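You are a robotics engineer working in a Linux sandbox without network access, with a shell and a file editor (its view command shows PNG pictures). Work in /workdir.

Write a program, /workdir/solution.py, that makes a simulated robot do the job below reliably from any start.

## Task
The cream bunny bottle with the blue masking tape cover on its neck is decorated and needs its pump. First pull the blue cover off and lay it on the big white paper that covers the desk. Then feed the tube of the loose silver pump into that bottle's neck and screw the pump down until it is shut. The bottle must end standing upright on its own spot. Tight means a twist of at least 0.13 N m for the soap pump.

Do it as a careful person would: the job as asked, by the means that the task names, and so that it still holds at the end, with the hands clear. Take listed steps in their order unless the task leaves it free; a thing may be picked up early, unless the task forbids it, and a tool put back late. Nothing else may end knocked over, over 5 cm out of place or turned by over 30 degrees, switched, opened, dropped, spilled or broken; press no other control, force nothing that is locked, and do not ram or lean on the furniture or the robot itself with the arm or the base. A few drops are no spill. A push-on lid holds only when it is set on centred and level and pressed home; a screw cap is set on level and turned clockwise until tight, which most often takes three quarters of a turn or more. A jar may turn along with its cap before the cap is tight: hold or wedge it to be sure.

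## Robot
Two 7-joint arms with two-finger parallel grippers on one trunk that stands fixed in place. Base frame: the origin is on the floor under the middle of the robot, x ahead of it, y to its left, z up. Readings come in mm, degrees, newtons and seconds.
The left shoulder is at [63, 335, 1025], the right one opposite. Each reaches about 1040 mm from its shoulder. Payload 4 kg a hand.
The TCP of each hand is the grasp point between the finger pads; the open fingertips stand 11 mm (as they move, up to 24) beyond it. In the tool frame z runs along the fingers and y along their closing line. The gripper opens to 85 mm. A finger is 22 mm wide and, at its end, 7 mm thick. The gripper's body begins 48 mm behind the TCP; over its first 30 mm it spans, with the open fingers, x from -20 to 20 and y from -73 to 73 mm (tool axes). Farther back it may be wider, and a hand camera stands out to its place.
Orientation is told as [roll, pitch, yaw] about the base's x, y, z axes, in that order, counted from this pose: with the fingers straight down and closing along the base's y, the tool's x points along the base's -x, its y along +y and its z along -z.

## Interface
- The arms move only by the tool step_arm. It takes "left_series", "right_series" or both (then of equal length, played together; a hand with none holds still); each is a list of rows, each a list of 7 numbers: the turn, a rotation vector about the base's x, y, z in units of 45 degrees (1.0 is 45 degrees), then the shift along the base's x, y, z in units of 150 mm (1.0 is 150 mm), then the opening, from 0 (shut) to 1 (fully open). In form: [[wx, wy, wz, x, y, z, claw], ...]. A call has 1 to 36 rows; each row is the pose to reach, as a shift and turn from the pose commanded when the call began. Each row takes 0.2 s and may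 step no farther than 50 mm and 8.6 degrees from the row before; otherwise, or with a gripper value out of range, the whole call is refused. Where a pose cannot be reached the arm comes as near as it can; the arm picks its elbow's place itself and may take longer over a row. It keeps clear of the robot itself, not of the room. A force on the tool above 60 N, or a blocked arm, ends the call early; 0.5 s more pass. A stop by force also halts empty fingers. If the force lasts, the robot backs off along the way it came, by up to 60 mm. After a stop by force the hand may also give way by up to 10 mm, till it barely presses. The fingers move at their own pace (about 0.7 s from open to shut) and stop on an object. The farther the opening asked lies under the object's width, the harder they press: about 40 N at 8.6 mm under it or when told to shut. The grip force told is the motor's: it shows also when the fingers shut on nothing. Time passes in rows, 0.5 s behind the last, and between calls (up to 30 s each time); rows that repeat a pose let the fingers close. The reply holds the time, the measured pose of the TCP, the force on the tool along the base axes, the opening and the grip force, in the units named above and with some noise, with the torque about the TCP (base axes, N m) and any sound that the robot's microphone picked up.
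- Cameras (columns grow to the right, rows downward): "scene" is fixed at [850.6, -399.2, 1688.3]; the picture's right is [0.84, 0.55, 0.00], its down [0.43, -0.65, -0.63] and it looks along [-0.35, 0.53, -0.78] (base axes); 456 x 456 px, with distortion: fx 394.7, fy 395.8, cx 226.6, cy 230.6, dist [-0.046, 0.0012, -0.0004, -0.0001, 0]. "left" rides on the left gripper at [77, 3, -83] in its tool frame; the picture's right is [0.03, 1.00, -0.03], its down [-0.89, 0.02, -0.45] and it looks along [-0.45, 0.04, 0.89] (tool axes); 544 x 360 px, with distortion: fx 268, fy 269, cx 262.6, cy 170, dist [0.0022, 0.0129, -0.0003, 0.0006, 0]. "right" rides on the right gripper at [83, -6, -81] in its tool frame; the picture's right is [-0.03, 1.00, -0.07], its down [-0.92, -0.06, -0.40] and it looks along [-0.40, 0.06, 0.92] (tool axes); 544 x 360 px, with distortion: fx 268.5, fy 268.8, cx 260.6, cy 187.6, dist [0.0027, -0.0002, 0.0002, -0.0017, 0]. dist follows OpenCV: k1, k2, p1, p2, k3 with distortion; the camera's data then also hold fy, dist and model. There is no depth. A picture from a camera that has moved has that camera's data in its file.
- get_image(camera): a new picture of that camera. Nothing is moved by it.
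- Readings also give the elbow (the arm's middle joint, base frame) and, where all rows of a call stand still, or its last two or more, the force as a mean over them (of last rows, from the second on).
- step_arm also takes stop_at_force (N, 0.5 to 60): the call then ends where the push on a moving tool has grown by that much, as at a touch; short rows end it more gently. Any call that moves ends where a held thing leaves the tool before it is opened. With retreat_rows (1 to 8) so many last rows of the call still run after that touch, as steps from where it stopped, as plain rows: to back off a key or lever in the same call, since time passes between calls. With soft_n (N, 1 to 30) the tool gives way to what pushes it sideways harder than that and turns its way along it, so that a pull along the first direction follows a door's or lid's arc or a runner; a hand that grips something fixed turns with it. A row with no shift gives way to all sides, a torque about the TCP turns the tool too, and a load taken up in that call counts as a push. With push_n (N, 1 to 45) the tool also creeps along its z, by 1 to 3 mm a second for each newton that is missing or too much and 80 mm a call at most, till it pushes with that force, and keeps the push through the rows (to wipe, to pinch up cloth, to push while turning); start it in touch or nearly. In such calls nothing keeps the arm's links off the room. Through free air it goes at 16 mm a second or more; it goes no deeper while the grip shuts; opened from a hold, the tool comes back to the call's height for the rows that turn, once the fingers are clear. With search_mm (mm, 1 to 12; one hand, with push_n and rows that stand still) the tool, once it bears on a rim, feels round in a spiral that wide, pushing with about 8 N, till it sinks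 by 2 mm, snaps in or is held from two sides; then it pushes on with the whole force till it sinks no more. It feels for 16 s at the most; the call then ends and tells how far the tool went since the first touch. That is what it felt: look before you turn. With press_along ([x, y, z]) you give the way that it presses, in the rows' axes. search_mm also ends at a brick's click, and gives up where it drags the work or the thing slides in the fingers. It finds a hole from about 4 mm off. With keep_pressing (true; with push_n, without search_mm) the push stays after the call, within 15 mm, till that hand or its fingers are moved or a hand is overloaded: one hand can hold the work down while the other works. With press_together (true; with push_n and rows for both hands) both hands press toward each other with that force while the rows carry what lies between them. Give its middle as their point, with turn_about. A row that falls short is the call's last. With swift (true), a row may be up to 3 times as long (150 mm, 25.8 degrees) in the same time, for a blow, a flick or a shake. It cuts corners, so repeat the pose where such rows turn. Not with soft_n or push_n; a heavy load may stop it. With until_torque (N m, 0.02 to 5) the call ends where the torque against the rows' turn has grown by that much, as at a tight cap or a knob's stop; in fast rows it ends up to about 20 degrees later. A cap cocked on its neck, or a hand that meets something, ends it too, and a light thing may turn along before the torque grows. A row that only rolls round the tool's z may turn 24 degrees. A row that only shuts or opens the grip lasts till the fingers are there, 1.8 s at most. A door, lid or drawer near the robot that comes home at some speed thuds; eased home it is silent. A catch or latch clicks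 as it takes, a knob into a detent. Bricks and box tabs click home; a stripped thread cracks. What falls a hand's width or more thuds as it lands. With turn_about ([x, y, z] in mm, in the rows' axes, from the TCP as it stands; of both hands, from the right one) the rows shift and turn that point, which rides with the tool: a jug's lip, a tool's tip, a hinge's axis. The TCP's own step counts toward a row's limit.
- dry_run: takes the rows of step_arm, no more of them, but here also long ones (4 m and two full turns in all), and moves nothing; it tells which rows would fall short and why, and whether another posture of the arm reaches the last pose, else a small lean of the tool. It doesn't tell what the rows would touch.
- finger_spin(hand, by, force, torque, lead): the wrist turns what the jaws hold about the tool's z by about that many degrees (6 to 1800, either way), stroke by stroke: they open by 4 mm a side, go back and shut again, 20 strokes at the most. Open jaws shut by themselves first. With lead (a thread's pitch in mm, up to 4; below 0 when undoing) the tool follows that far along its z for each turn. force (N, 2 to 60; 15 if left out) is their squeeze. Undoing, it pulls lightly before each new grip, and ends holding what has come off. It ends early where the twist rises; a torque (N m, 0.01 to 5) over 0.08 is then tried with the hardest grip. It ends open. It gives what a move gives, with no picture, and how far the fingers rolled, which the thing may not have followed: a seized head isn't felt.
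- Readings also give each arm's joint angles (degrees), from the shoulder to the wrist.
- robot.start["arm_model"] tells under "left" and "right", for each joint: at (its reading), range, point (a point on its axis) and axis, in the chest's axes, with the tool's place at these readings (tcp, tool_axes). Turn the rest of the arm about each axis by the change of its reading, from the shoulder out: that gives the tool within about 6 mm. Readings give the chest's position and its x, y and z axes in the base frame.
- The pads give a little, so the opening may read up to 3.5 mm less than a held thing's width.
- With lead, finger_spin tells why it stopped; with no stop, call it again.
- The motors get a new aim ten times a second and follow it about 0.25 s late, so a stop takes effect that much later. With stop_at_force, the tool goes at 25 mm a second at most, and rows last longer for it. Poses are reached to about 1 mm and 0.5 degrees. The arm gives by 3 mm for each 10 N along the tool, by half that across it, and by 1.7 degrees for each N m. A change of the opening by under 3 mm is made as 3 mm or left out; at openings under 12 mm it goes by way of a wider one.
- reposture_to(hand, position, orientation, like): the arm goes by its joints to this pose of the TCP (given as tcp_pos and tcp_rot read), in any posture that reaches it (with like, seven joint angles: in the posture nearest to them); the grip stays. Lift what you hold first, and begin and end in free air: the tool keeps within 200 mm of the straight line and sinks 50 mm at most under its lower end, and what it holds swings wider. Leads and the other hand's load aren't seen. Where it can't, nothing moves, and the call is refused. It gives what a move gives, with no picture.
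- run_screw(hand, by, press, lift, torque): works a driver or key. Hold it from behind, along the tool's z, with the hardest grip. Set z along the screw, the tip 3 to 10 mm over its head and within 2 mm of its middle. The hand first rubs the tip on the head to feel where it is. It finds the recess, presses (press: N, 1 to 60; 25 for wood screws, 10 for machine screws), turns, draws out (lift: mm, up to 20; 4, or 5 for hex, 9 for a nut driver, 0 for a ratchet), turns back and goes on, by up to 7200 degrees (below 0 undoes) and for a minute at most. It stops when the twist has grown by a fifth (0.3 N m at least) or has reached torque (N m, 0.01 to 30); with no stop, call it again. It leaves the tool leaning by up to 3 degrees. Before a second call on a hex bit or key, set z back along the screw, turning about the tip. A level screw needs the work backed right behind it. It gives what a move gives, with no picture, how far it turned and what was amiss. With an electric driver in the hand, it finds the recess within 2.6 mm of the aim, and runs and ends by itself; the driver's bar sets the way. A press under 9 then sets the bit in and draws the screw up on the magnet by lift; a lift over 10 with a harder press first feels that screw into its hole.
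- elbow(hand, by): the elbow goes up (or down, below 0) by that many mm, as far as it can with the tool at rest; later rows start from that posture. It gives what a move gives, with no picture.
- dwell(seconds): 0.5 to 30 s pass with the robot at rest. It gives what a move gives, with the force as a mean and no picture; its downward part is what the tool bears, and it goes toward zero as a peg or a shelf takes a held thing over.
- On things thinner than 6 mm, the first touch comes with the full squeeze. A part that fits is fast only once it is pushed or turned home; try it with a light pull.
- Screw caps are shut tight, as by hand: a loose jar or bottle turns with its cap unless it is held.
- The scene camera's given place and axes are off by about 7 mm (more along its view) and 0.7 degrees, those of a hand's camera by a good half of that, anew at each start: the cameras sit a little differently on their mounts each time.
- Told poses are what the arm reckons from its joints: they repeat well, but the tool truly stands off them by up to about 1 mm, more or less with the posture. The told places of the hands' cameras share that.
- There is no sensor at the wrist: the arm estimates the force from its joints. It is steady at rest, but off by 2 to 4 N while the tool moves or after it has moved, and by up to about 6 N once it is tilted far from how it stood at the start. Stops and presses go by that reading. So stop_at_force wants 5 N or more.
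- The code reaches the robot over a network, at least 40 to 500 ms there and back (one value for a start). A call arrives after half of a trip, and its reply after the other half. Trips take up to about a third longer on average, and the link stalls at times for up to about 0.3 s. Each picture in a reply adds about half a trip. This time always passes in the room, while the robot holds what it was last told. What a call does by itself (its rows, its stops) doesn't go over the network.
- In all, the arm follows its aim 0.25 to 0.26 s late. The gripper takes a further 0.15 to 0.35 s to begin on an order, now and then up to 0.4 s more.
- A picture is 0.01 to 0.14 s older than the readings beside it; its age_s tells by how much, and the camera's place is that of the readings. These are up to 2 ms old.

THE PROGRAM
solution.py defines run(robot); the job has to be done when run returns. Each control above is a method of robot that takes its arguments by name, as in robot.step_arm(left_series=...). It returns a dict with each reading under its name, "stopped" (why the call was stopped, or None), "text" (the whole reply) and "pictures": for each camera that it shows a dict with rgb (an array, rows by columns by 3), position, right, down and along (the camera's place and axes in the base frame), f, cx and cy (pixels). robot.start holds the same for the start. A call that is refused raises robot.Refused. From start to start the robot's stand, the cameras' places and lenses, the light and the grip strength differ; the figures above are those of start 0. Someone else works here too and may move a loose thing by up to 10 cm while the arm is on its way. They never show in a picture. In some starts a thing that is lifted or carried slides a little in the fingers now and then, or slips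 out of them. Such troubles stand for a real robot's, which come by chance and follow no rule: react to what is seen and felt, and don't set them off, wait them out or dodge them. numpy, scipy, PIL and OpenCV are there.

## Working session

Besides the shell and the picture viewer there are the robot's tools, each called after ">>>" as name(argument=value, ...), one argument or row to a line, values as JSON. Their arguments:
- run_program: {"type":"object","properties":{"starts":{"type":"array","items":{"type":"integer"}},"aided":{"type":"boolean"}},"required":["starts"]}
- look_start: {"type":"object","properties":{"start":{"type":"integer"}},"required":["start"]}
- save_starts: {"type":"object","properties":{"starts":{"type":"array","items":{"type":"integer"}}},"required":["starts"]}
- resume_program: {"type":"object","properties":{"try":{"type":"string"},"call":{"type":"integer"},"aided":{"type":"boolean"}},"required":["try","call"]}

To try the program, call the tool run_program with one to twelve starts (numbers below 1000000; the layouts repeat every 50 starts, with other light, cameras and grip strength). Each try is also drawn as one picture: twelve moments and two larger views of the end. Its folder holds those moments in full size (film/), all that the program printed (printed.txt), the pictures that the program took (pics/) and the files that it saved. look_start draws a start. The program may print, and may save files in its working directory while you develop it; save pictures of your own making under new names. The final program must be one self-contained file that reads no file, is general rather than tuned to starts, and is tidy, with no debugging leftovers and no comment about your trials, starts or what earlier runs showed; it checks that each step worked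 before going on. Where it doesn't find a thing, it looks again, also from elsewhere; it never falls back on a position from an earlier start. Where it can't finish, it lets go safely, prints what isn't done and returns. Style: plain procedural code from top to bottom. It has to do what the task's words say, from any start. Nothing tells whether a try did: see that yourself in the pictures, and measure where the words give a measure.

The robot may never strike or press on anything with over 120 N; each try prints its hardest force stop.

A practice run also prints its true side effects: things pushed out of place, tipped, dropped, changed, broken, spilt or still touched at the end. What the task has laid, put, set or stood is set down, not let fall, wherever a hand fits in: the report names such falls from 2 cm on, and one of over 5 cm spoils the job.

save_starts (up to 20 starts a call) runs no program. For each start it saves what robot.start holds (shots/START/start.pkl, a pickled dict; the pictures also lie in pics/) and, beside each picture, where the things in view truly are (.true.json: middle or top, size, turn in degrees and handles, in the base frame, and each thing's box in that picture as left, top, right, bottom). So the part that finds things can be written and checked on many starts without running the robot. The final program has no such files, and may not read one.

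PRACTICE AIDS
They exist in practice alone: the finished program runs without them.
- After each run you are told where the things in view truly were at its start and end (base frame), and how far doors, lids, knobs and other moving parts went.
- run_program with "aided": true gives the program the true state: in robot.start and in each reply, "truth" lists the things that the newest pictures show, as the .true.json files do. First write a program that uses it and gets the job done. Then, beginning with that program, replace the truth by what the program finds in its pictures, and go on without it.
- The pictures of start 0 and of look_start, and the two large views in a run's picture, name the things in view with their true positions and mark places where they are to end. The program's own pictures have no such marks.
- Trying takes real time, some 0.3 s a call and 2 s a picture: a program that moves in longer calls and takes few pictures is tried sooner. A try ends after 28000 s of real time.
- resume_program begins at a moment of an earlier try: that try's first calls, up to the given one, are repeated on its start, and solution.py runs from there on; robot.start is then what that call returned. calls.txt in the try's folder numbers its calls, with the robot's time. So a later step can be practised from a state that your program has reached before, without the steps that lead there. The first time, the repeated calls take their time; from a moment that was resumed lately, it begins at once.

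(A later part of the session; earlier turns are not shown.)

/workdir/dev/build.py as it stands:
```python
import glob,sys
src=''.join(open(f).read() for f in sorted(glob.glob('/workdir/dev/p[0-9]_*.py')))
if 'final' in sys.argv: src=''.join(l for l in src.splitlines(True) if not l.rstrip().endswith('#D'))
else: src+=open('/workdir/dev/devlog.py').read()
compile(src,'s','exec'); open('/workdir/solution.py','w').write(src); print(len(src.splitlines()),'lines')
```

```bash
cd /workdir && python3 dev/build.py final && wc -l solution.py && grep -n -E "#D|#T|dev_|log\(|open\(|pickle|truth|FITS" solution.py; awk 'length>120' solution.py | wc -l; cp solution.py dev/final_059.py; diff dev/final_054.py solution.py; ls
```

```text
1493 lines
1493 solution.py
219:    logs = np.log(cv2.GaussianBlur(view["rgb"].astype(np.float32), (0, 0), blur) + 20)
0
985c985
<     """Lower what the right hand holds onto its resting place, and leave it there."""
---
>     """Lower what the right hand holds to its resting place; pressed down, it would wedge between the pads."""
990c990
<     move(job, "right", place - 12 * UP, axes, pace=1.5, stop_at_force=7)
---
>     move(job, "right", place + 1.5 * UP, axes, pace=1.5, stop_at_force=7)
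1448c1448
<         nudge(job, "right", (place[2] - 12 - pose(job, "right")[0][2]) * UP, pace=2, stop_at_force=7)
---
>         nudge(job, "right", (place[2] + 1.5 - pose(job, "right")[0][2]) * UP, pace=2, stop_at_force=7)
dev
pics
runs
shots
solution.py
start0
```

>>> run_program(
  starts=[189,190,191,192,193,194,195,196,197,198,199,200],
)

```text
start 189: the program ran to its end; ended at 466 s after 229 calls; force stops 0; side effects: none; picture: runs/059_start189/film.png
truly, at the start (base frame, mm): soap dispenser bottle middle [750.0, 145.0, 791.0], turned -88.0 degrees; frog money bank middle [591.0, -199.0, 773.0], turned -2.0 degrees; masking tape cover middle [750.0, 145.0, 856.0], turned -88.0 degrees; soap pump plunger middle [599.0, -41.0, 734.0], slid to -0.0 (shut 0.0, open 11.0); soap pump middle [686.0, -38.0, 734.0], turned -88.0 degrees; flat paintbrush middle [717.0, 310.0, 724.0], turned -16.0 degrees
truly, at the end (base frame, mm): soap dispenser bottle middle [752.0, 147.0, 791.0], turned -89.0 degrees; soap pump plunger middle [760.0, 144.0, 890.0], slid to -0.0 (shut 0.0, open 11.0); soap pump middle [752.0, 147.0, 804.0], turned 74.0 degrees; frog money bank middle [591.0, -199.0, 773.0], turned -2.0 degrees
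truly, parts that move: soap pump plunger slides from 0 (shut) to 11 (open) mm: -0 at the start, -0 to -0 on the way, -0 at the end
The pump is shut after 361 degrees, with 1.17 N m.
Done.

start 190: the program ran to its end; ended at 701 s after 329 calls; force stops 0; side effects: paper towels tipped; paper towels was pushed out of place; picture: runs/059_start190/film.png
truly, at the start (base frame, mm): soap dispenser bottle middle [786.0, 72.0, 871.0], turned -94.0 degrees; kitchen roll middle [545.0, -320.0, 912.0], turned -35.0 degrees; glitter jar lid middle [580.0, 67.0, 913.0], turned 66.0 degrees; soap pump plunger middle [604.0, -118.0, 809.0], slid to -0.0 (shut 0.0, open 12.0); glitter jar middle [580.0, 67.0, 855.0], turned 66.0 degrees; soap pump middle [699.0, -122.0, 809.0], turned -92.0 degrees; wood stain jar lid middle [699.0, 213.0, 917.0], turned 91.0 degrees
truly, at the end (base frame, mm): soap dispenser bottle middle [784.0, 70.0, 871.0], turned -95.0 degrees; wood stain jar lid middle [697.0, 229.0, 917.0], turned 90.0 degrees; glitter jar lid middle [580.0, 67.0, 913.0], turned 66.0 degrees; soap pump plunger middle [794.0, 71.0, 980.0], slid to -0.0 (shut 0.0, open 12.0); glitter jar middle [580.0, 67.0, 855.0], turned 66.0 degrees; wood stain jar middle [697.0, 229.0, 858.0], turned 90.0 degrees; soap pump middle [784.0, 70.0, 886.0], turned 95.0 degrees
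truly, parts that move: soap pump plunger slides from 0 (shut) to 12 (open) mm: -0 at the start, -0 to -0 on the way, -0 at the end; butterfly box lid turns from 0 (shut) to 100 (open) degrees: -0 at the start, -0 to -0 on the way, -0 at the end
The pump is shut after 360 degrees, with 0.82 N m.
Done.

start 191: the program ran to its end; ended at 518 s after 235 calls; force stops 0; side effects: none; picture: runs/059_start191/film.png
truly, at the start (base frame, mm): soap dispenser bottle middle [788.0, 83.0, 863.0], turned -91.0 degrees; dark wax jar lid middle [594.0, 96.0, 874.0], turned 106.0 degrees; dark wax jar middle [594.0, 96.0, 831.0], turned 106.0 degrees; masking tape cover middle [788.0, 83.0, 934.0], turned -91.0 degrees; soap pump plunger middle [616.0, -114.0, 800.0], slid to -0.0 (shut 0.0, open 12.0); soap pump middle [711.0, -115.0, 800.0], turned -90.0 degrees
truly, at the end (base frame, mm): soap dispenser bottle middle [788.0, 83.0, 863.0], turned -91.0 degrees; dark wax jar lid middle [594.0, 96.0, 874.0], turned 106.0 degrees; soap pump plunger middle [797.0, 82.0, 972.0], slid to -0.0 (shut 0.0, open 12.0); soap pump middle [788.0, 83.0, 877.0], turned 79.0 degrees; dark wax jar middle [594.0, 96.0, 831.0], turned 106.0 degrees
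truly, parts that move: soap pump plunger slides from 0 (shut) to 12 (open) mm: -0 at the start, -0 to -0 on the way, -0 at the end; ink pad lid turns from 0 (shut) to 180 (open) degrees: 180 at the start, 180 to 180 on the way, 180 at the end
The pump is shut after 360 degrees, with 0.64 N m.
Done.

start 192: the program ran to its end; ended at 440 s after 235 calls; force stops 0; side effects: none; picture: runs/059_start192/film.png
truly, at the start (base frame, mm): soap dispenser bottle middle [755.0, 76.0, 866.0], turned -89.0 degrees; soap pump plunger middle [588.0, -129.0, 803.0], slid to -0.0 (shut 0.0, open 12.0); wood stain jar lid middle [584.0, 86.0, 908.0], turned 173.0 degrees; soap pump middle [684.0, -129.0, 803.0], turned -89.0 degrees; wood stain jar middle [584.0, 86.0, 850.0], turned 173.0 degrees; masking tape cover middle [755.0, 76.0, 937.0], turned -89.0 degrees
truly, at the end (base frame, mm): soap dispenser bottle middle [753.0, 77.0, 866.0], turned -90.0 degrees; wood stain jar lid middle [584.0, 86.0, 908.0], turned 173.0 degrees; soap pump plunger middle [763.0, 76.0, 975.0], slid to -0.0 (shut 0.0, open 12.0); soap pump middle [753.0, 77.0, 880.0], turned 86.0 degrees; wood stain jar middle [584.0, 86.0, 850.0], turned 173.0 degrees
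truly, parts that move: soap pump plunger slides from 0 (shut) to 12 (open) mm: -0 at the start, -0 to -0 on the way, -0 at the end
The pump is shut after 361 degrees, with 1.51 N m.
Done.

start 193: the program ran to its end; ended at 460 s after 219 calls; force stops 0; side effects: none; picture: runs/059_start193/film.png
truly, at the start (base frame, mm): soap dispenser bottle middle [834.0, 12.0, 819.0], turned -95.0 degrees; funnel middle [707.0, 202.0, 803.0], turned 145.0 degrees
truly, at the end (base frame, mm): soap dispenser bottle middle [838.0, 9.0, 819.0], turned -97.0 degrees; soap pump plunger middle [841.0, 1.0, 925.0], slid to -0.0 (shut 0.0, open 12.0); soap pump middle [838.0, 9.0, 835.0], turned 22.0 degrees; funnel middle [707.0, 202.0, 803.0], turned 145.0 degrees
truly, parts that move: soap pump plunger slides from 0 (shut) to 12 (open) mm: -0 at the start, -0 to -0 on the way, -0 at the end
Trying again, as the right hand cannot reach its place
Trying again, as the right hand cannot reach its place
Stopped, as the right hand cannot reach its place. Not done: screwing the pump shut; leaving the bottle upright on its spot; the last check of the cover.

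start 194: the program ran to its end; ended at 575 s after 264 calls; force stops 0; side effects: none; picture: runs/059_start194/film.png
truly, at the start (base frame, mm): soap dispenser bottle middle [845.0, 51.0, 773.0], turned -90.0 degrees; soap pump plunger middle [696.0, -125.0, 718.0], slid to -0.0 (shut 0.0, open 11.0); frog money bank middle [645.0, 117.0, 757.0], turned -104.0 degrees; soap pump middle [780.0, -124.0, 718.0], turned -89.0 degrees
truly, at the end (base frame, mm): soap dispenser bottle middle [845.0, 50.0, 773.0], turned -91.0 degrees; soap pump plunger middle [853.0, 49.0, 870.0], slid to -0.0 (shut 0.0, open 11.0); frog money bank middle [645.0, 117.0, 757.0], turned -104.0 degrees; soap pump middle [845.0, 50.0, 786.0], turned 77.0 degrees
truly, parts that move: soap pump plunger slides from 0 (shut) to 11 (open) mm: -0 at the start, -0 to -0 on the way, -0 at the end; ink pad lid turns from 0 (shut) to 180 (open) degrees: 180 at the start, 180 to 180 on the way, 180 at the end
The pump is shut after 361 degrees, with 1.25 N m.
Done.

start 195: the program ran to its end; ended at 515 s after 235 calls; force stops 0; side effects: none; picture: runs/059_start195/film.png
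truly, at the start (base frame, mm): soap dispenser bottle middle [773.0, 107.0, 878.0], turned -88.0 degrees; soap pump plunger middle [605.0, -106.0, 814.0], slid to -0.0 (shut 0.0, open 13.0); soap pump middle [702.0, -103.0, 814.0], turned -88.0 degrees; masking tape cover middle [773.0, 107.0, 952.0], turned -88.0 degrees; flat paintbrush middle [658.0, 326.0, 802.0], turned -41.0 degrees
truly, at the end (base frame, mm): soap dispenser bottle middle [772.0, 106.0, 879.0], turned -90.0 degrees; soap pump plunger middle [782.0, 104.0, 991.0], slid to -0.0 (shut 0.0, open 13.0); soap pump middle [772.0, 106.0, 893.0], turned 79.0 degrees
truly, parts that move: soap pump plunger slides from 0 (shut) to 13 (open) mm: -0 at the start, -0 to -0 on the way, -0 at the end; butterfly box lid turns from 0 (shut) to 100 (open) degrees: -0 at the start, -0 to -0 on the way, -0 at the end
The pump is shut after 361 degrees, with 0.96 N m.
Done.

start 196: the program ran to its end; ended at 428 s after 215 calls; force stops 0; side effects: none; picture: runs/059_start196/film.png
truly, at the start (base frame, mm): soap dispenser bottle middle [774.0, 101.0, 887.0], turned -86.0 degrees; wood stain jar lid middle [508.0, -272.0, 931.0], turned 18.0 degrees; wood stain jar middle [508.0, -272.0, 871.0], turned 18.0 degrees; soap pump plunger middle [615.0, -114.0, 823.0], slid to -0.0 (shut 0.0, open 13.0); soap pump middle [711.0, -108.0, 823.0], turned -86.0 degrees; masking tape cover middle [774.0, 101.0, 959.0], turned -86.0 degrees
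truly, at the end (base frame, mm): soap dispenser bottle middle [774.0, 100.0, 887.0], turned -88.0 degrees; wood stain jar lid middle [508.0, -272.0, 931.0], turned 18.0 degrees; soap pump plunger middle [783.0, 96.0, 997.0], slid to -0.0 (shut 0.0, open 13.0); soap pump middle [774.0, 100.0, 901.0], turned 66.0 degrees; wood stain jar middle [508.0, -272.0, 871.0], turned 18.0 degrees
truly, parts that move: soap pump plunger slides from 0 (shut) to 13 (open) mm: -0 at the start, -0 to -0 on the way, -0 at the end; ink pad lid turns from 0 (shut) to 180 (open) degrees: 180 at the start, 180 to 180 on the way, 180 at the end
The pump is shut after 362 degrees, with 1.92 N m.
Done.

start 197: the program ran to its end; ended at 453 s after 227 calls; force stops 0; side effects: none; picture: runs/059_start197/film.png
truly, at the start (base frame, mm): soap dispenser bottle middle [836.0, 132.0, 891.0], turned -84.0 degrees; funnel middle [613.0, -291.0, 872.0], turned -27.0 degrees; soap pump plunger middle [684.0, -92.0, 826.0], slid to -0.0 (shut 0.0, open 13.0)
truly, at the end (base frame, mm): soap dispenser bottle middle [837.0, 132.0, 891.0], turned -82.0 degrees; soap pump plunger middle [846.0, 129.0, 1004.0], slid to -0.0 (shut 0.0, open 13.0); soap pump middle [837.0, 132.0, 906.0], turned 71.0 degrees
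truly, parts that move: soap pump plunger slides from 0 (shut) to 13 (open) mm: -0 at the start, -0 to -0 on the way, -0 at the end; ink pad lid turns from 0 (shut) to 180 (open) degrees: 180 at the start, 180 to 180 on the way, 180 at the end
The pump is shut after 358 degrees, with 1.54 N m.
Done.

start 198: the program ran to its end; ended at 513 s after 217 calls; force stops 0; side effects: none; picture: runs/059_start198/film.png
truly, at the start (base frame, mm): soap dispenser bottle middle [773.0, 64.0, 798.0], turned -92.0 degrees; glitter jar lid middle [670.0, -311.0, 837.0], turned -157.0 degrees; flat paintbrush middle [694.0, 229.0, 730.0], turned -75.0 degrees; masking tape cover middle [773.0, 64.0, 863.0], turned -92.0 degrees; soap pump plunger middle [610.0, -113.0, 740.0], slid to -0.0 (shut 0.0, open 11.0); soap pump middle [697.0, -117.0, 740.0], turned -92.0 degrees; glitter jar middle [670.0, -311.0, 783.0], turned -157.0 degrees
truly, at the end (base frame, mm): soap dispenser bottle middle [772.0, 65.0, 798.0], turned -93.0 degrees; glitter jar lid middle [670.0, -311.0, 837.0], turned -157.0 degrees; soap pump plunger middle [781.0, 63.0, 898.0], slid to -0.0 (shut 0.0, open 11.0); soap pump middle [772.0, 65.0, 811.0], turned 78.0 degrees; glitter jar middle [670.0, -311.0, 783.0], turned -157.0 degrees
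truly, parts that move: soap pump plunger slides from 0 (shut) to 11 (open) mm: -0 at the start, -0 to -0 on the way, -0 at the end; ink pad lid turns from 0 (shut) to 180 (open) degrees: 180 at the start, 180 to 180 on the way, 180 at the end
The pump is shut after 361 degrees, with 1.15 N m.
Done.

start 199: the program ran to its end; ended at 548 s after 301 calls; force stops 0; side effects: none; picture: runs/059_start199/film.png
truly, at the start (base frame, mm): soap dispenser bottle middle [769.0, 44.0, 771.0], turned -93.0 degrees; frog money bank middle [612.0, 216.0, 752.0], turned 151.0 degrees; masking tape cover middle [769.0, 44.0, 836.0], turned -93.0 degrees; soap pump plunger middle [606.0, -128.0, 715.0], slid to -0.0 (shut 0.0, open 11.0); soap pump middle [692.0, -132.0, 715.0], turned -92.0 degrees; flat paintbrush middle [772.0, 241.0, 705.0], turned -33.0 degrees
truly, at the end (base frame, mm): soap dispenser bottle middle [766.0, 43.0, 771.0], turned -98.0 degrees; soap pump plunger middle [775.0, 42.0, 870.0], slid to -0.0 (shut 0.0, open 11.0); frog money bank middle [612.0, 216.0, 752.0], turned 151.0 degrees; soap pump middle [766.0, 43.0, 785.0], turned 80.0 degrees
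truly, parts that move: soap pump plunger slides from 0 (shut) to 11 (open) mm: -0 at the start, -0 to -0 on the way, -0 at the end; ink pad lid turns from 0 (shut) to 180 (open) degrees: 180 at the start, 180 to 180 on the way, 180 at the end
The pump is shut after 362 degrees, with 0.72 N m.
Done.

start 200: the program ran to its end; ended at 572 s after 275 calls; force stops 0; side effects: none; picture: runs/059_start200/film.png
truly, at the start (base frame, mm): soap dispenser bottle middle [841.0, 101.0, 892.0], turned -87.0 degrees; glitter jar lid middle [617.0, 125.0, 936.0], turned -86.0 degrees; glitter jar middle [617.0, 125.0, 876.0], turned -86.0 degrees
truly, at the end (base frame, mm): soap dispenser bottle middle [837.0, 101.0, 892.0], turned -88.0 degrees; glitter jar lid middle [617.0, 125.0, 936.0], turned -86.0 degrees; soap pump plunger middle [846.0, 98.0, 1005.0], slid to -0.0 (shut 0.0, open 13.0); glitter jar middle [617.0, 125.0, 876.0], turned -86.0 degrees; soap pump middle [837.0, 101.0, 907.0], turned 71.0 degrees
truly, parts that move: soap pump plunger slides from 0 (shut) to 13 (open) mm: -0 at the start, -0 to -0 on the way, -0 at the end; ink pad lid turns from 0 (shut) to 180 (open) degrees: 180 at the start, 180 to 180 on the way, 180 at the end
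Trying again, as the pump has swung round in the fingers
The pump is shut after 364 degrees, with 1.11 N m.
Done.
```

View /workdir/runs/059_start190/film.png

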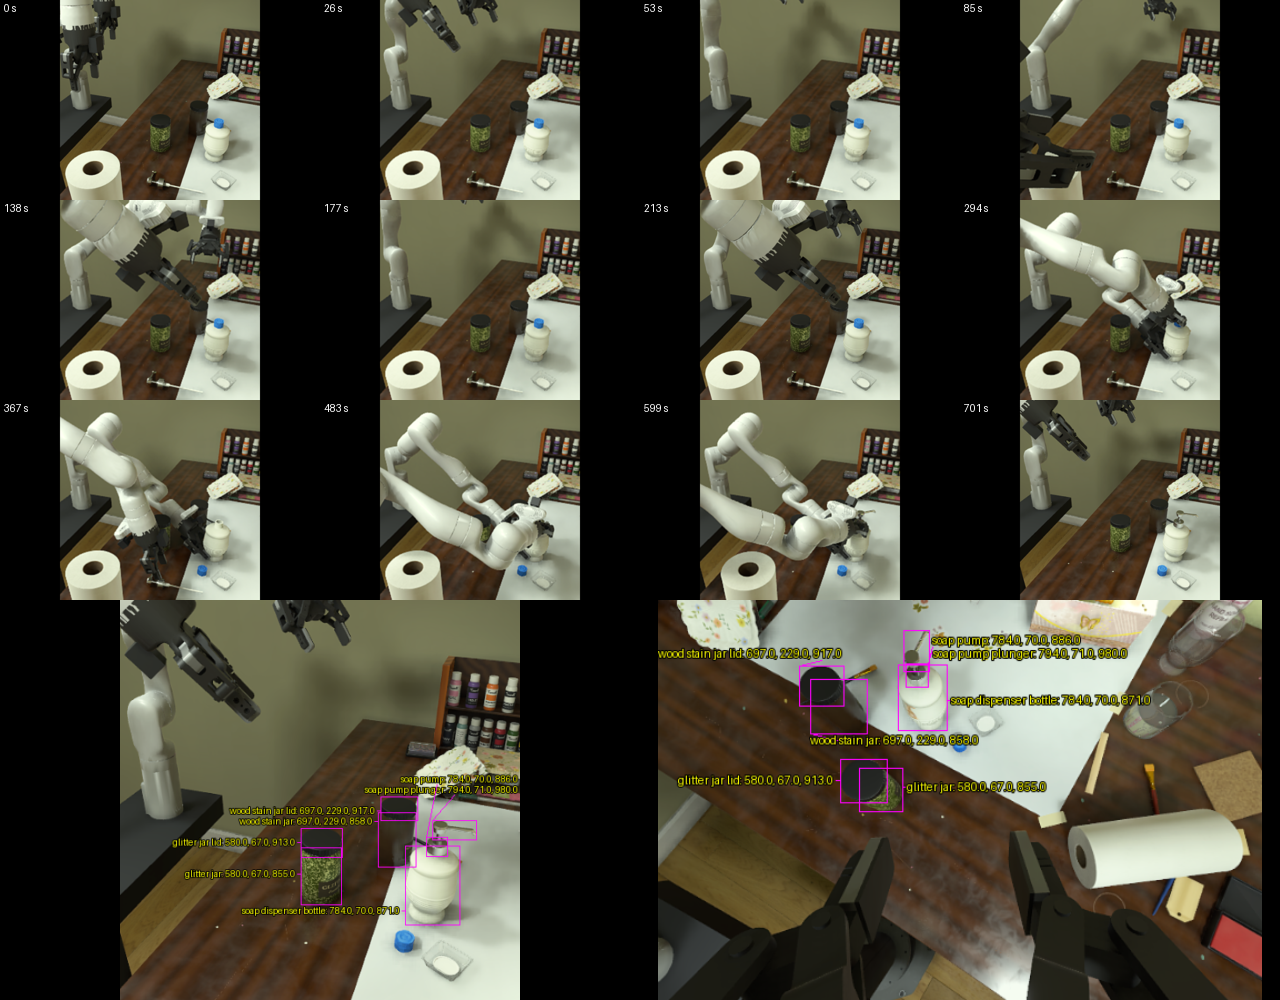

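```bash
cd /workdir; ls dev; wc -l dev/p*.py
```

```text
a1.py
a10.py
a11.py
a12.py
a2.py
a3.py
a4.py
a5.py
a6.py
a7.py
a8.py
a9.py
b1.py
b2.py
b3.py
b4.py
bak019
bak025
bak028
bak031
bak034
bak037
bak048
bak052
bak054
brief.sh
build.py
c1.py
c2.py
c3.py
c4.py
c5.py
cache
cam.py
cand.py
clutter.png
clutter.py
devlog.py
e1.py
e2.py
e3.py
e4.py
e5.py
e6.py
e7.py
e8.py
e9.py
faults.py
final_026.py
final_031.py
final_034.py
final_037.py
final_049.py
final_054.py
final_059.py
h1.py
h2.py
h3.py
h4.py
h5.py
h6.py
h7.py
h8.py
jobs.py
k1.py
k10.py
k11.py
k12.py
k13.py
k14.py
k15.py
k16.py
k17.py
k18.sh
k19.py
k2.py
k20.py
k21.py
k22.py
k23.py
k24.out
k24.py
k25.py
k26.py
k27.py
k28.py
k29.py
k3.py
k30.py
k31.py
k32.py
k4.py
k5.py
k6.py
k7.py
k8.py
k9.py
kin.py
lib0.py
m0.png
m12.png
m24.png
m36.png
m48.png
mont.py
off.py
old_p4_two_stage.txt
p0_head.py
p1_cam.py
p2_cover.py
p3_desk.py
p4_shape.py
p5_arms.py
p6_plan.py
p7_cover.py
p8_pump.py
p9_run.py
show.py
sub.py
sum.py
t.png
t2.png
tile.py
   74 dev/p0_head.py
   85 dev/p1_cam.py
   48 dev/p2_cover.py
  136 dev/p3_desk.py
  145 dev/p4_shape.py
  197 dev/p5_arms.py
  119 dev/p6_plan.py
  239 dev/p7_cover.py
  418 dev/p8_pump.py
   68 dev/p9_run.py
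 1529 total
```

```bash
cd /workdir && sed -n 1,330p solution.py
```

```text
"""Uncover the bunny bottle, lay the cover on the paper and screw the pump in.

The left hand steadies the bottle by its foot; the right hand does the work.
Lengths are in mm and angles in degrees, in the base frame unless said otherwise.
The shapes of the things are given for a bottle 145 mm tall and are scaled to the
size that is measured.
"""
import contextlib
import itertools
import warnings

import cv2
import numpy as np
from scipy import ndimage
from scipy.optimize import least_squares
from scipy.spatial.transform import Rotation

HANDS = ("left", "right")
SIDES = (("left", 1), ("right", -1))
UP = np.array([0.0, 0.0, 1.0])
FINGERS_DOWN = np.diag([-1.0, 1.0, -1.0])
UPPER_ARM = 421
FOREARM = 314
WRIST = 310          # from the wrist to the TCP
REACH = 722          # from the shoulder to the wrist, with the elbow still a little bent
FREE_AIR = 330       # above the desk, clear of all that stands on it
SIDE_PITCH = 20      # of the right hand at the upright collar
COLLAR_BITE = 3      # the pads take the collar this far above its middle

FOOT_WIDTH = 62.5
NECK_TOP = 145
COVER_MIDDLE = 139
COVER_WIDTH = 31
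COLLAR_WIDTH = 32
COLLAR_SHUT = 138.5  # height of the collar's middle when screwed down
TUBE_LENGTH = 121    # from the collar's middle
THREAD_LEAD = 3.8
SPOUT_REACH = 57     # from the pump's axis
ROLL_HEIGHT = 222    # of a kitchen roll, the tallest thing that may stand about
ROLL_RADIUS = 54
COVER_GRIP = 15      # N; the empty cover is frail
TIGHT = 0.35         # N m; the 0.13 asked for, and a margin for the readings
SURELY_TIGHT = 0.8   # N m; a weaker stop counts only if the next stroke meets it again


# ---------------------------------------------------------------- geometry

def unit(v):
    v = np.asarray(v, float)
    return v / np.maximum(np.linalg.norm(v, axis=-1, keepdims=True), 1e-9)


def turn(vector):
    return Rotation.from_rotvec(vector, degrees=True).as_matrix()


def level(azimuth):
    a = np.radians(azimuth)
    return np.stack([np.cos(a), np.sin(a), 0 * a], -1)


def bearing(v):
    return float(np.degrees(np.arctan2(v[1], v[0])))


def wrapped(angle):
    return (angle + 180) % 360 - 180


def attitude(azimuth, pitch, camera_up=True):
    """Tool axes with the fingers toward azimuth, pitched down, closing level."""
    z = level(azimuth) * np.cos(np.radians(pitch)) - UP * np.sin(np.radians(pitch))
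    y = level(azimuth + (-90 if camera_up else 90))
    return np.column_stack([np.cross(y, z), y, z])


# ---------------------------------------------------------------- pictures

def make_view(camera, picture, tool=None):
    """An undistorted picture, with a mask of what the open fingers leave visible."""
    lens = np.array([[picture["f"], 0, picture["cx"]],
                     [0, picture.get("fy", picture["f"]), picture["cy"]], [0, 0, 1.0]])
    size = picture["rgb"].shape[1::-1]
    distortion = np.array(picture.get("dist", [0] * 5), float)
    maps = cv2.initUndistortRectifyMap(lens, distortion, None, lens, size, cv2.CV_32FC1)
    rgb = cv2.remap(np.asarray(picture["rgb"], np.uint8), *maps, cv2.INTER_CUBIC,
                    borderMode=cv2.BORDER_REPLICATE)
    view = {"camera": camera, "rgb": rgb, "lens": lens,
            "eye": np.array(picture["position"], float),
            "axes": np.column_stack([picture[k] for k in ("right", "down", "along")]),
            "visible": np.ones(rgb.shape[:2], np.uint8)}
    if tool is not None:
        for side, box in itertools.product((-1, 1), (((-13, 13), (40, 58), (-30, 14)),
                                                     ((-22, 22), (30, 78), (-60, -22)),
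                                                     ((-30, 30), (0, 78), (-70, -45)))):
            corners = np.array(list(itertools.product(*box))) * [1, side, 1]
            outline = project(view, corners @ tool[1].T + tool[0]).astype(np.int32)
            cv2.fillConvexPoly(view["visible"], cv2.convexHull(outline), 0)
    return view


def corrected(view, mounts):
    """The view with the error of its camera's mount taken out."""
    error = mounts[view["camera"]]
    return dict(view, eye=view["eye"] + view["axes"] @ error[:3], axes=view["axes"] @ turn(error[3:]))


def project(view, points):
    q = (points - view["eye"]) @ (view["axes"] @ view["lens"].T)
    return q[..., :2] / np.maximum(q[..., 2:], 1.0)


def rays(view, pixels):
    pixels = np.asarray(pixels, float)
    q = np.concatenate([pixels, np.ones_like(pixels[..., :1])], -1)
    return unit(q @ (view["axes"] @ np.linalg.inv(view["lens"])).T)


def meeting_point(eyes, directions):
    across = np.eye(3) - directions[:, :, None] * directions[:, None, :]
    return np.linalg.lstsq(across.sum(0), np.einsum("nij,nj->i", across, eyes), rcond=None)[0]


def ray_gaps(a, b, pixels_a, pixels_b):
    """How far matched rays of two views miss each other, in pixels."""
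    ra, rb, base = rays(a, pixels_a), rays(b, pixels_b), unit(b["eye"] - a["eye"])
    na, nb = np.cross(base, ra), np.cross(base, rb)
    return a["lens"][0, 0] * (na * rb).sum(1) / np.sqrt((na ** 2 + nb ** 2).sum(1) + 1e-6)


def calibrate(views):
    """Mount errors (shift, turn) of the cameras that make matched features agree."""
    sift = cv2.SIFT_create(1200, contrastThreshold=0.015, enable_precise_upscale=True)
    features = [sift.detectAndCompute(cv2.cvtColor(v["rgb"], cv2.COLOR_RGB2GRAY), v["visible"])
                for v in views]
    pairs = []
    for i, j in itertools.combinations(range(len(views)), 2):
        (spots_i, looks_i), (spots_j, looks_j) = features[i], features[j]
        if min(len(spots_i), len(spots_j)) < 8 or np.linalg.norm(views[i]["eye"] - views[j]["eye"]) < 60:
            continue
        good = [m for m, other in cv2.BFMatcher().knnMatch(looks_i, looks_j, 2)
                if m.distance < 0.75 * other.distance and spots_i[m.queryIdx].size < 12]
        if len(good) >= 8:
            a = np.array([spots_i[m.queryIdx].pt for m in good])
            b = np.array([spots_j[m.trainIdx].pt for m in good])
            keep = np.abs(ray_gaps(views[i], views[j], a, b)) < 8
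            pairs.append((i, j, a[keep], b[keep]))
    cameras = HANDS + ("scene",)
    spread = np.outer([1, 1, 2], [2.5, 2.5, 3.5, 0.3, 0.3, 0.3]).ravel()

    def misfit(x):
        mounts = dict(zip(cameras, (x * spread).reshape(3, 6)))
        moved = [corrected(v, mounts) for v in views]
        return np.concatenate([ray_gaps(moved[i], moved[j], a, b) for i, j, a, b in pairs] + [0.2 * x] * 8)

    x = np.zeros(18)
    for tolerance in (2.0, 0.5):
        x = least_squares(misfit, x, loss="cauchy", f_scale=tolerance, max_nfev=15).x
    return dict(zip(cameras, (x * spread).reshape(3, 6)))


# ---------------------------------------------------------------- the blue cover

def blue_blobs(view):
    """Rays to the whole patches of tape blue in a view, with their widths in radians."""
    hsv = cv2.cvtColor(cv2.GaussianBlur(view["rgb"], (0, 0), 0.7), cv2.COLOR_RGB2HSV)
    mask = cv2.inRange(hsv, (96, 105, 45), (116, 255, 255))
    count, labels, boxes, _ = cv2.connectedComponentsWithStats(mask)
    blobs = []
    for k in range(1, count):
        left, top, width, height, area = boxes[k]
        whole = left > 0 and top > 0 and left + width < mask.shape[1] and top + height < mask.shape[0]
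        if whole and area > 40 and area > 0.3 * max(width, height) ** 2:
            bundle = rays(view, np.argwhere(labels == k)[:, ::-1])
            solid = (bundle @ view["axes"][:, 2]) ** 3 / view["lens"][0, 0] ** 2
            blobs.append((unit(solid @ bundle), 2 * np.sqrt(solid.sum() / np.pi)))
    return blobs


def find_cover(views, needed=2, slack=1):
    """The middle of the blue thing of the cover's size that most views agree on, or None."""
    seen = [(v["eye"], ray, width) for v in views for ray, width in blue_blobs(v)]
    if len(seen) < needed:
        return None
    eyes, directions, widths = (np.array(column) for column in zip(*seen))
    best = np.zeros(len(seen), bool)
    for pair in map(list, itertools.combinations(range(len(seen)), 2)):
        if directions[pair[0]] @ directions[pair[1]] < 0.985:
            offsets = meeting_point(eyes[pair], directions[pair]) - eyes
            ranges = (offsets * directions).sum(1)
            misses = np.linalg.norm(np.cross(offsets, directions), axis=1)
            agree = (misses < slack * (2 + 0.006 * ranges)) & (np.abs(widths * ranges - 33) < 8)
            if agree.sum() > best.sum():
                best = agree
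    return meeting_point(eyes[best], directions[best]) if best.sum() >= needed else None


def cover_at_height(view, expected):
    """The cover's middle from one view, given its height; the one nearest to where it is expected."""
    found = []
    for ray, width in blue_blobs(view):
        distance = (expected[2] - view["eye"][2]) / min(ray[2], -0.05)
        if abs(width * distance - 33) < 9:
            found.append(view["eye"] + distance * ray)
    return min(found, key=lambda place: np.linalg.norm(place - expected), default=None)


# ---------------------------------------------------------------- the desk and what stands on it

def from_above(view, image, corner, cell, shape):
    """The image laid onto a level grid (rows along x, columns along y); NaN where unseen."""
    steps = np.column_stack([[0, cell, 0], [cell, 0, 0], corner - view["eye"]])
    return cv2.warpPerspective(image, view["lens"] @ view["axes"].T @ steps, shape[::-1],
                               flags=cv2.INTER_LINEAR | cv2.WARP_INVERSE_MAP, borderValue=[np.nan] * 4)


def tones(view, blur=0.8):
    """Log brightness, redness and greenness of a view; NaN behind the fingers."""
    logs = np.log(cv2.GaussianBlur(view["rgb"].astype(np.float32), (0, 0), blur) + 20)
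    image = logs @ np.float32([[1 / 3, 1, -1], [1 / 3, 0, 2], [1 / 3, -1, -1]])
    image[view["visible"] == 0] = np.nan
    return image


def find_desk_height(views, cover):
    """The height at which the grain of the desk lines up best in all views."""
    images = [tones(v)[..., 0].copy() for v in views]
    heights = cover[2] - np.arange(115.0, 175.0)
    scores = []
    for z in heights:
        total, own = 0, 0
        for view, image in zip(views, images):
            flat = from_above(view, image, np.array([cover[0] - 330, cover[1] - 450, z]), 2, (170, 380))
            slope = np.nan_to_num(np.dstack([cv2.Sobel(flat, -1, 1, 0), cv2.Sobel(flat, -1, 0, 1)]))
            slope /= np.sqrt((slope ** 2).sum(2, keepdims=True) + 0.01)
            total, own = total + slope, own + (slope ** 2).sum()
        scores.append((total ** 2).sum() - own)
    k = int(np.clip(np.argmax(scores), 1, len(scores) - 2))
    before, peak, after = scores[k - 1:k + 2]
    return heights[k] - np.clip((after - before) / (4 * peak - 2 * before - 2 * after), -1, 1)


def middle(stack):
    """The median along the first axis, leaving out NaN."""
    known = np.isfinite(stack).sum(0, keepdims=True)
    return np.take_along_axis(np.sort(stack, 0), known // 2, 0)[0]


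def match_exposures(views, corner, cell, shape):
    """The views' tones, shifted to agree on wood and on paper, and their common plan."""
    images = [tones(v, 1.2) for v in views]
    flats = np.array([from_above(v, image, corner, cell, shape) for v, image in zip(views, images)])
    for _ in range(2):
        plan = middle(flats)
        divide = np.nanpercentile(plan[..., 0], [10, 90]).mean()
        for flat, image in zip(flats, images):
            wood = (plan[..., 0] < divide) & (flat[..., 0] < divide)
            paper = (plan[..., 0] > divide) & (flat[..., 0] > divide)
            if min(wood.sum(), paper.sum()) > 50:
                dark, light = np.median(flat[wood, 0]), np.median(flat[paper, 0])
                low, high = np.median((plan - flat)[wood], 0), np.median((plan - flat)[paper], 0)
                for each in (flat, image):
                    each += low + (high - low) * np.clip((each[..., :1] - dark) / (light - dark), 0, 1)
    return images, middle(flats)


def paper_depths(lightness, offsets):
    """How far inside the sheet's edges each cell lies; offsets count from a point on the sheet."""
    def edge(outward, strip):
        strip = strip & (outward > 0)
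        gains = np.cumsum(np.bincount(outward[strip].astype(int), lightness[strip]))
        return np.argmax(gains) - outward

    sheets = []
    for angle in range(-25, 26):
        ahead, aside = offsets @ level(angle), offsets @ level(angle + 90)
        band = (ahead > 0) & (ahead < 250)
        sheets.append(np.minimum.reduce([edge(-ahead, np.abs(aside) < 280), edge(aside, band), edge(-aside, band)]))
    return max(sheets, key=lambda depths: lightness[depths > 0].sum())


def find_roll(views, images, size, corner, cell, shape):
    """The cells under a kitchen roll, which is as pale as the paper but has a dark core in its top."""
    stack = np.array([from_above(v, image, corner + ROLL_HEIGHT * size * UP, cell, shape)[..., 0]
                      for v, image in zip(views, images)])
    top, seen = middle(stack), np.isfinite(stack).sum(0)
    radii = np.linalg.norm(np.indices((37, 37)) - 18, axis=0) * cell / (ROLL_RADIUS * size)
    contrast = (ndimage.minimum_filter(np.where(seen > 0, top, 9), footprint=(radii > 0.52) & (radii < 0.85))
                - ndimage.maximum_filter(np.where(seen > 1, top, 9), footprint=radii < 0.24))
    return ndimage.binary_dilation(contrast >= max(contrast.max(), 0.3), radii < 1.05)


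def map_desk(views, foot, size):
    """A plan of the desk round the bottle's foot: heights of things, and the bare paper."""
    corner, cell, shape = foot - [460, 600, 0], 4, (190, 290)
    places = corner + cell * np.dstack([*np.indices(shape), np.zeros(shape)])
    images, plan = match_exposures(views, corner, cell, shape)
    divide = np.nanpercentile(plan[..., 0], [10, 90]).mean()
    lightness = np.nan_to_num(np.sign(plan[..., 0] - divide) - 0.5)
    depths = paper_depths(lightness, places - foot)

    bare = plan.copy()
    for ground, tolerance in ((depths > 6, 0.35), (depths < -6, 0.45)):
        usual = np.nanmedian(plan[ground], 0)
        odd = ground & (np.linalg.norm((plan - usual) * [1, 0.6, 1.5], axis=2) > tolerance)
        patches, _ = ndimage.label(odd)
        floor = np.isin(patches, patches[:8])
        bare[odd & ~floor] = usual
    layers = []
    for view, image in zip(views, images):
        steps = np.column_stack([[0, cell, 0], [cell, 0, 0], corner - view["eye"]])
        expected = cv2.warpPerspective(bare, view["lens"] @ view["axes"].T @ steps, image.shape[1::-1],
                                       borderValue=[np.nan] * 4)
        surprise = np.nan_to_num(np.linalg.norm(image - expected, axis=2), nan=0.1).clip(0, 0.5)
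        layers.append(np.dstack([image, surprise + 0 * image[..., 0]]))

    # A point is filled where the views agree on it better than they agree with the bare desk.
    heights, dark_heights, standing = np.zeros((3, *shape), np.float32)
    for height in range(10, 275, 8):
        stack = np.array([from_above(v, layer, corner + height * UP, cell, shape) for v, layer in zip(views, layers)])
        count, tone = np.isfinite(stack[..., 0]).sum(0), middle(stack[..., :3])
        scatter = np.nansum(np.linalg.norm(stack[..., :3] - tone, axis=3).clip(0, 0.5), 0)
        evidence = np.nansum(stack[..., 3], 0) / np.maximum(count, 6) - scatter / np.maximum(count - 1, 1)
        filled = ndimage.gaussian_filter(evidence, 1) > 0.11
        heights[filled] = height
        dark_heights[filled & (tone[..., 0] < divide)] = height
        standing += filled & (height < 30)
    # Pale points are easily taken for the paper; they count only over a broad foot.
    broad = ndimage.binary_dilation(ndimage.binary_opening(standing, iterations=4), iterations=3)
    heights = np.where(broad | (heights < 45), heights, dark_heights)
```

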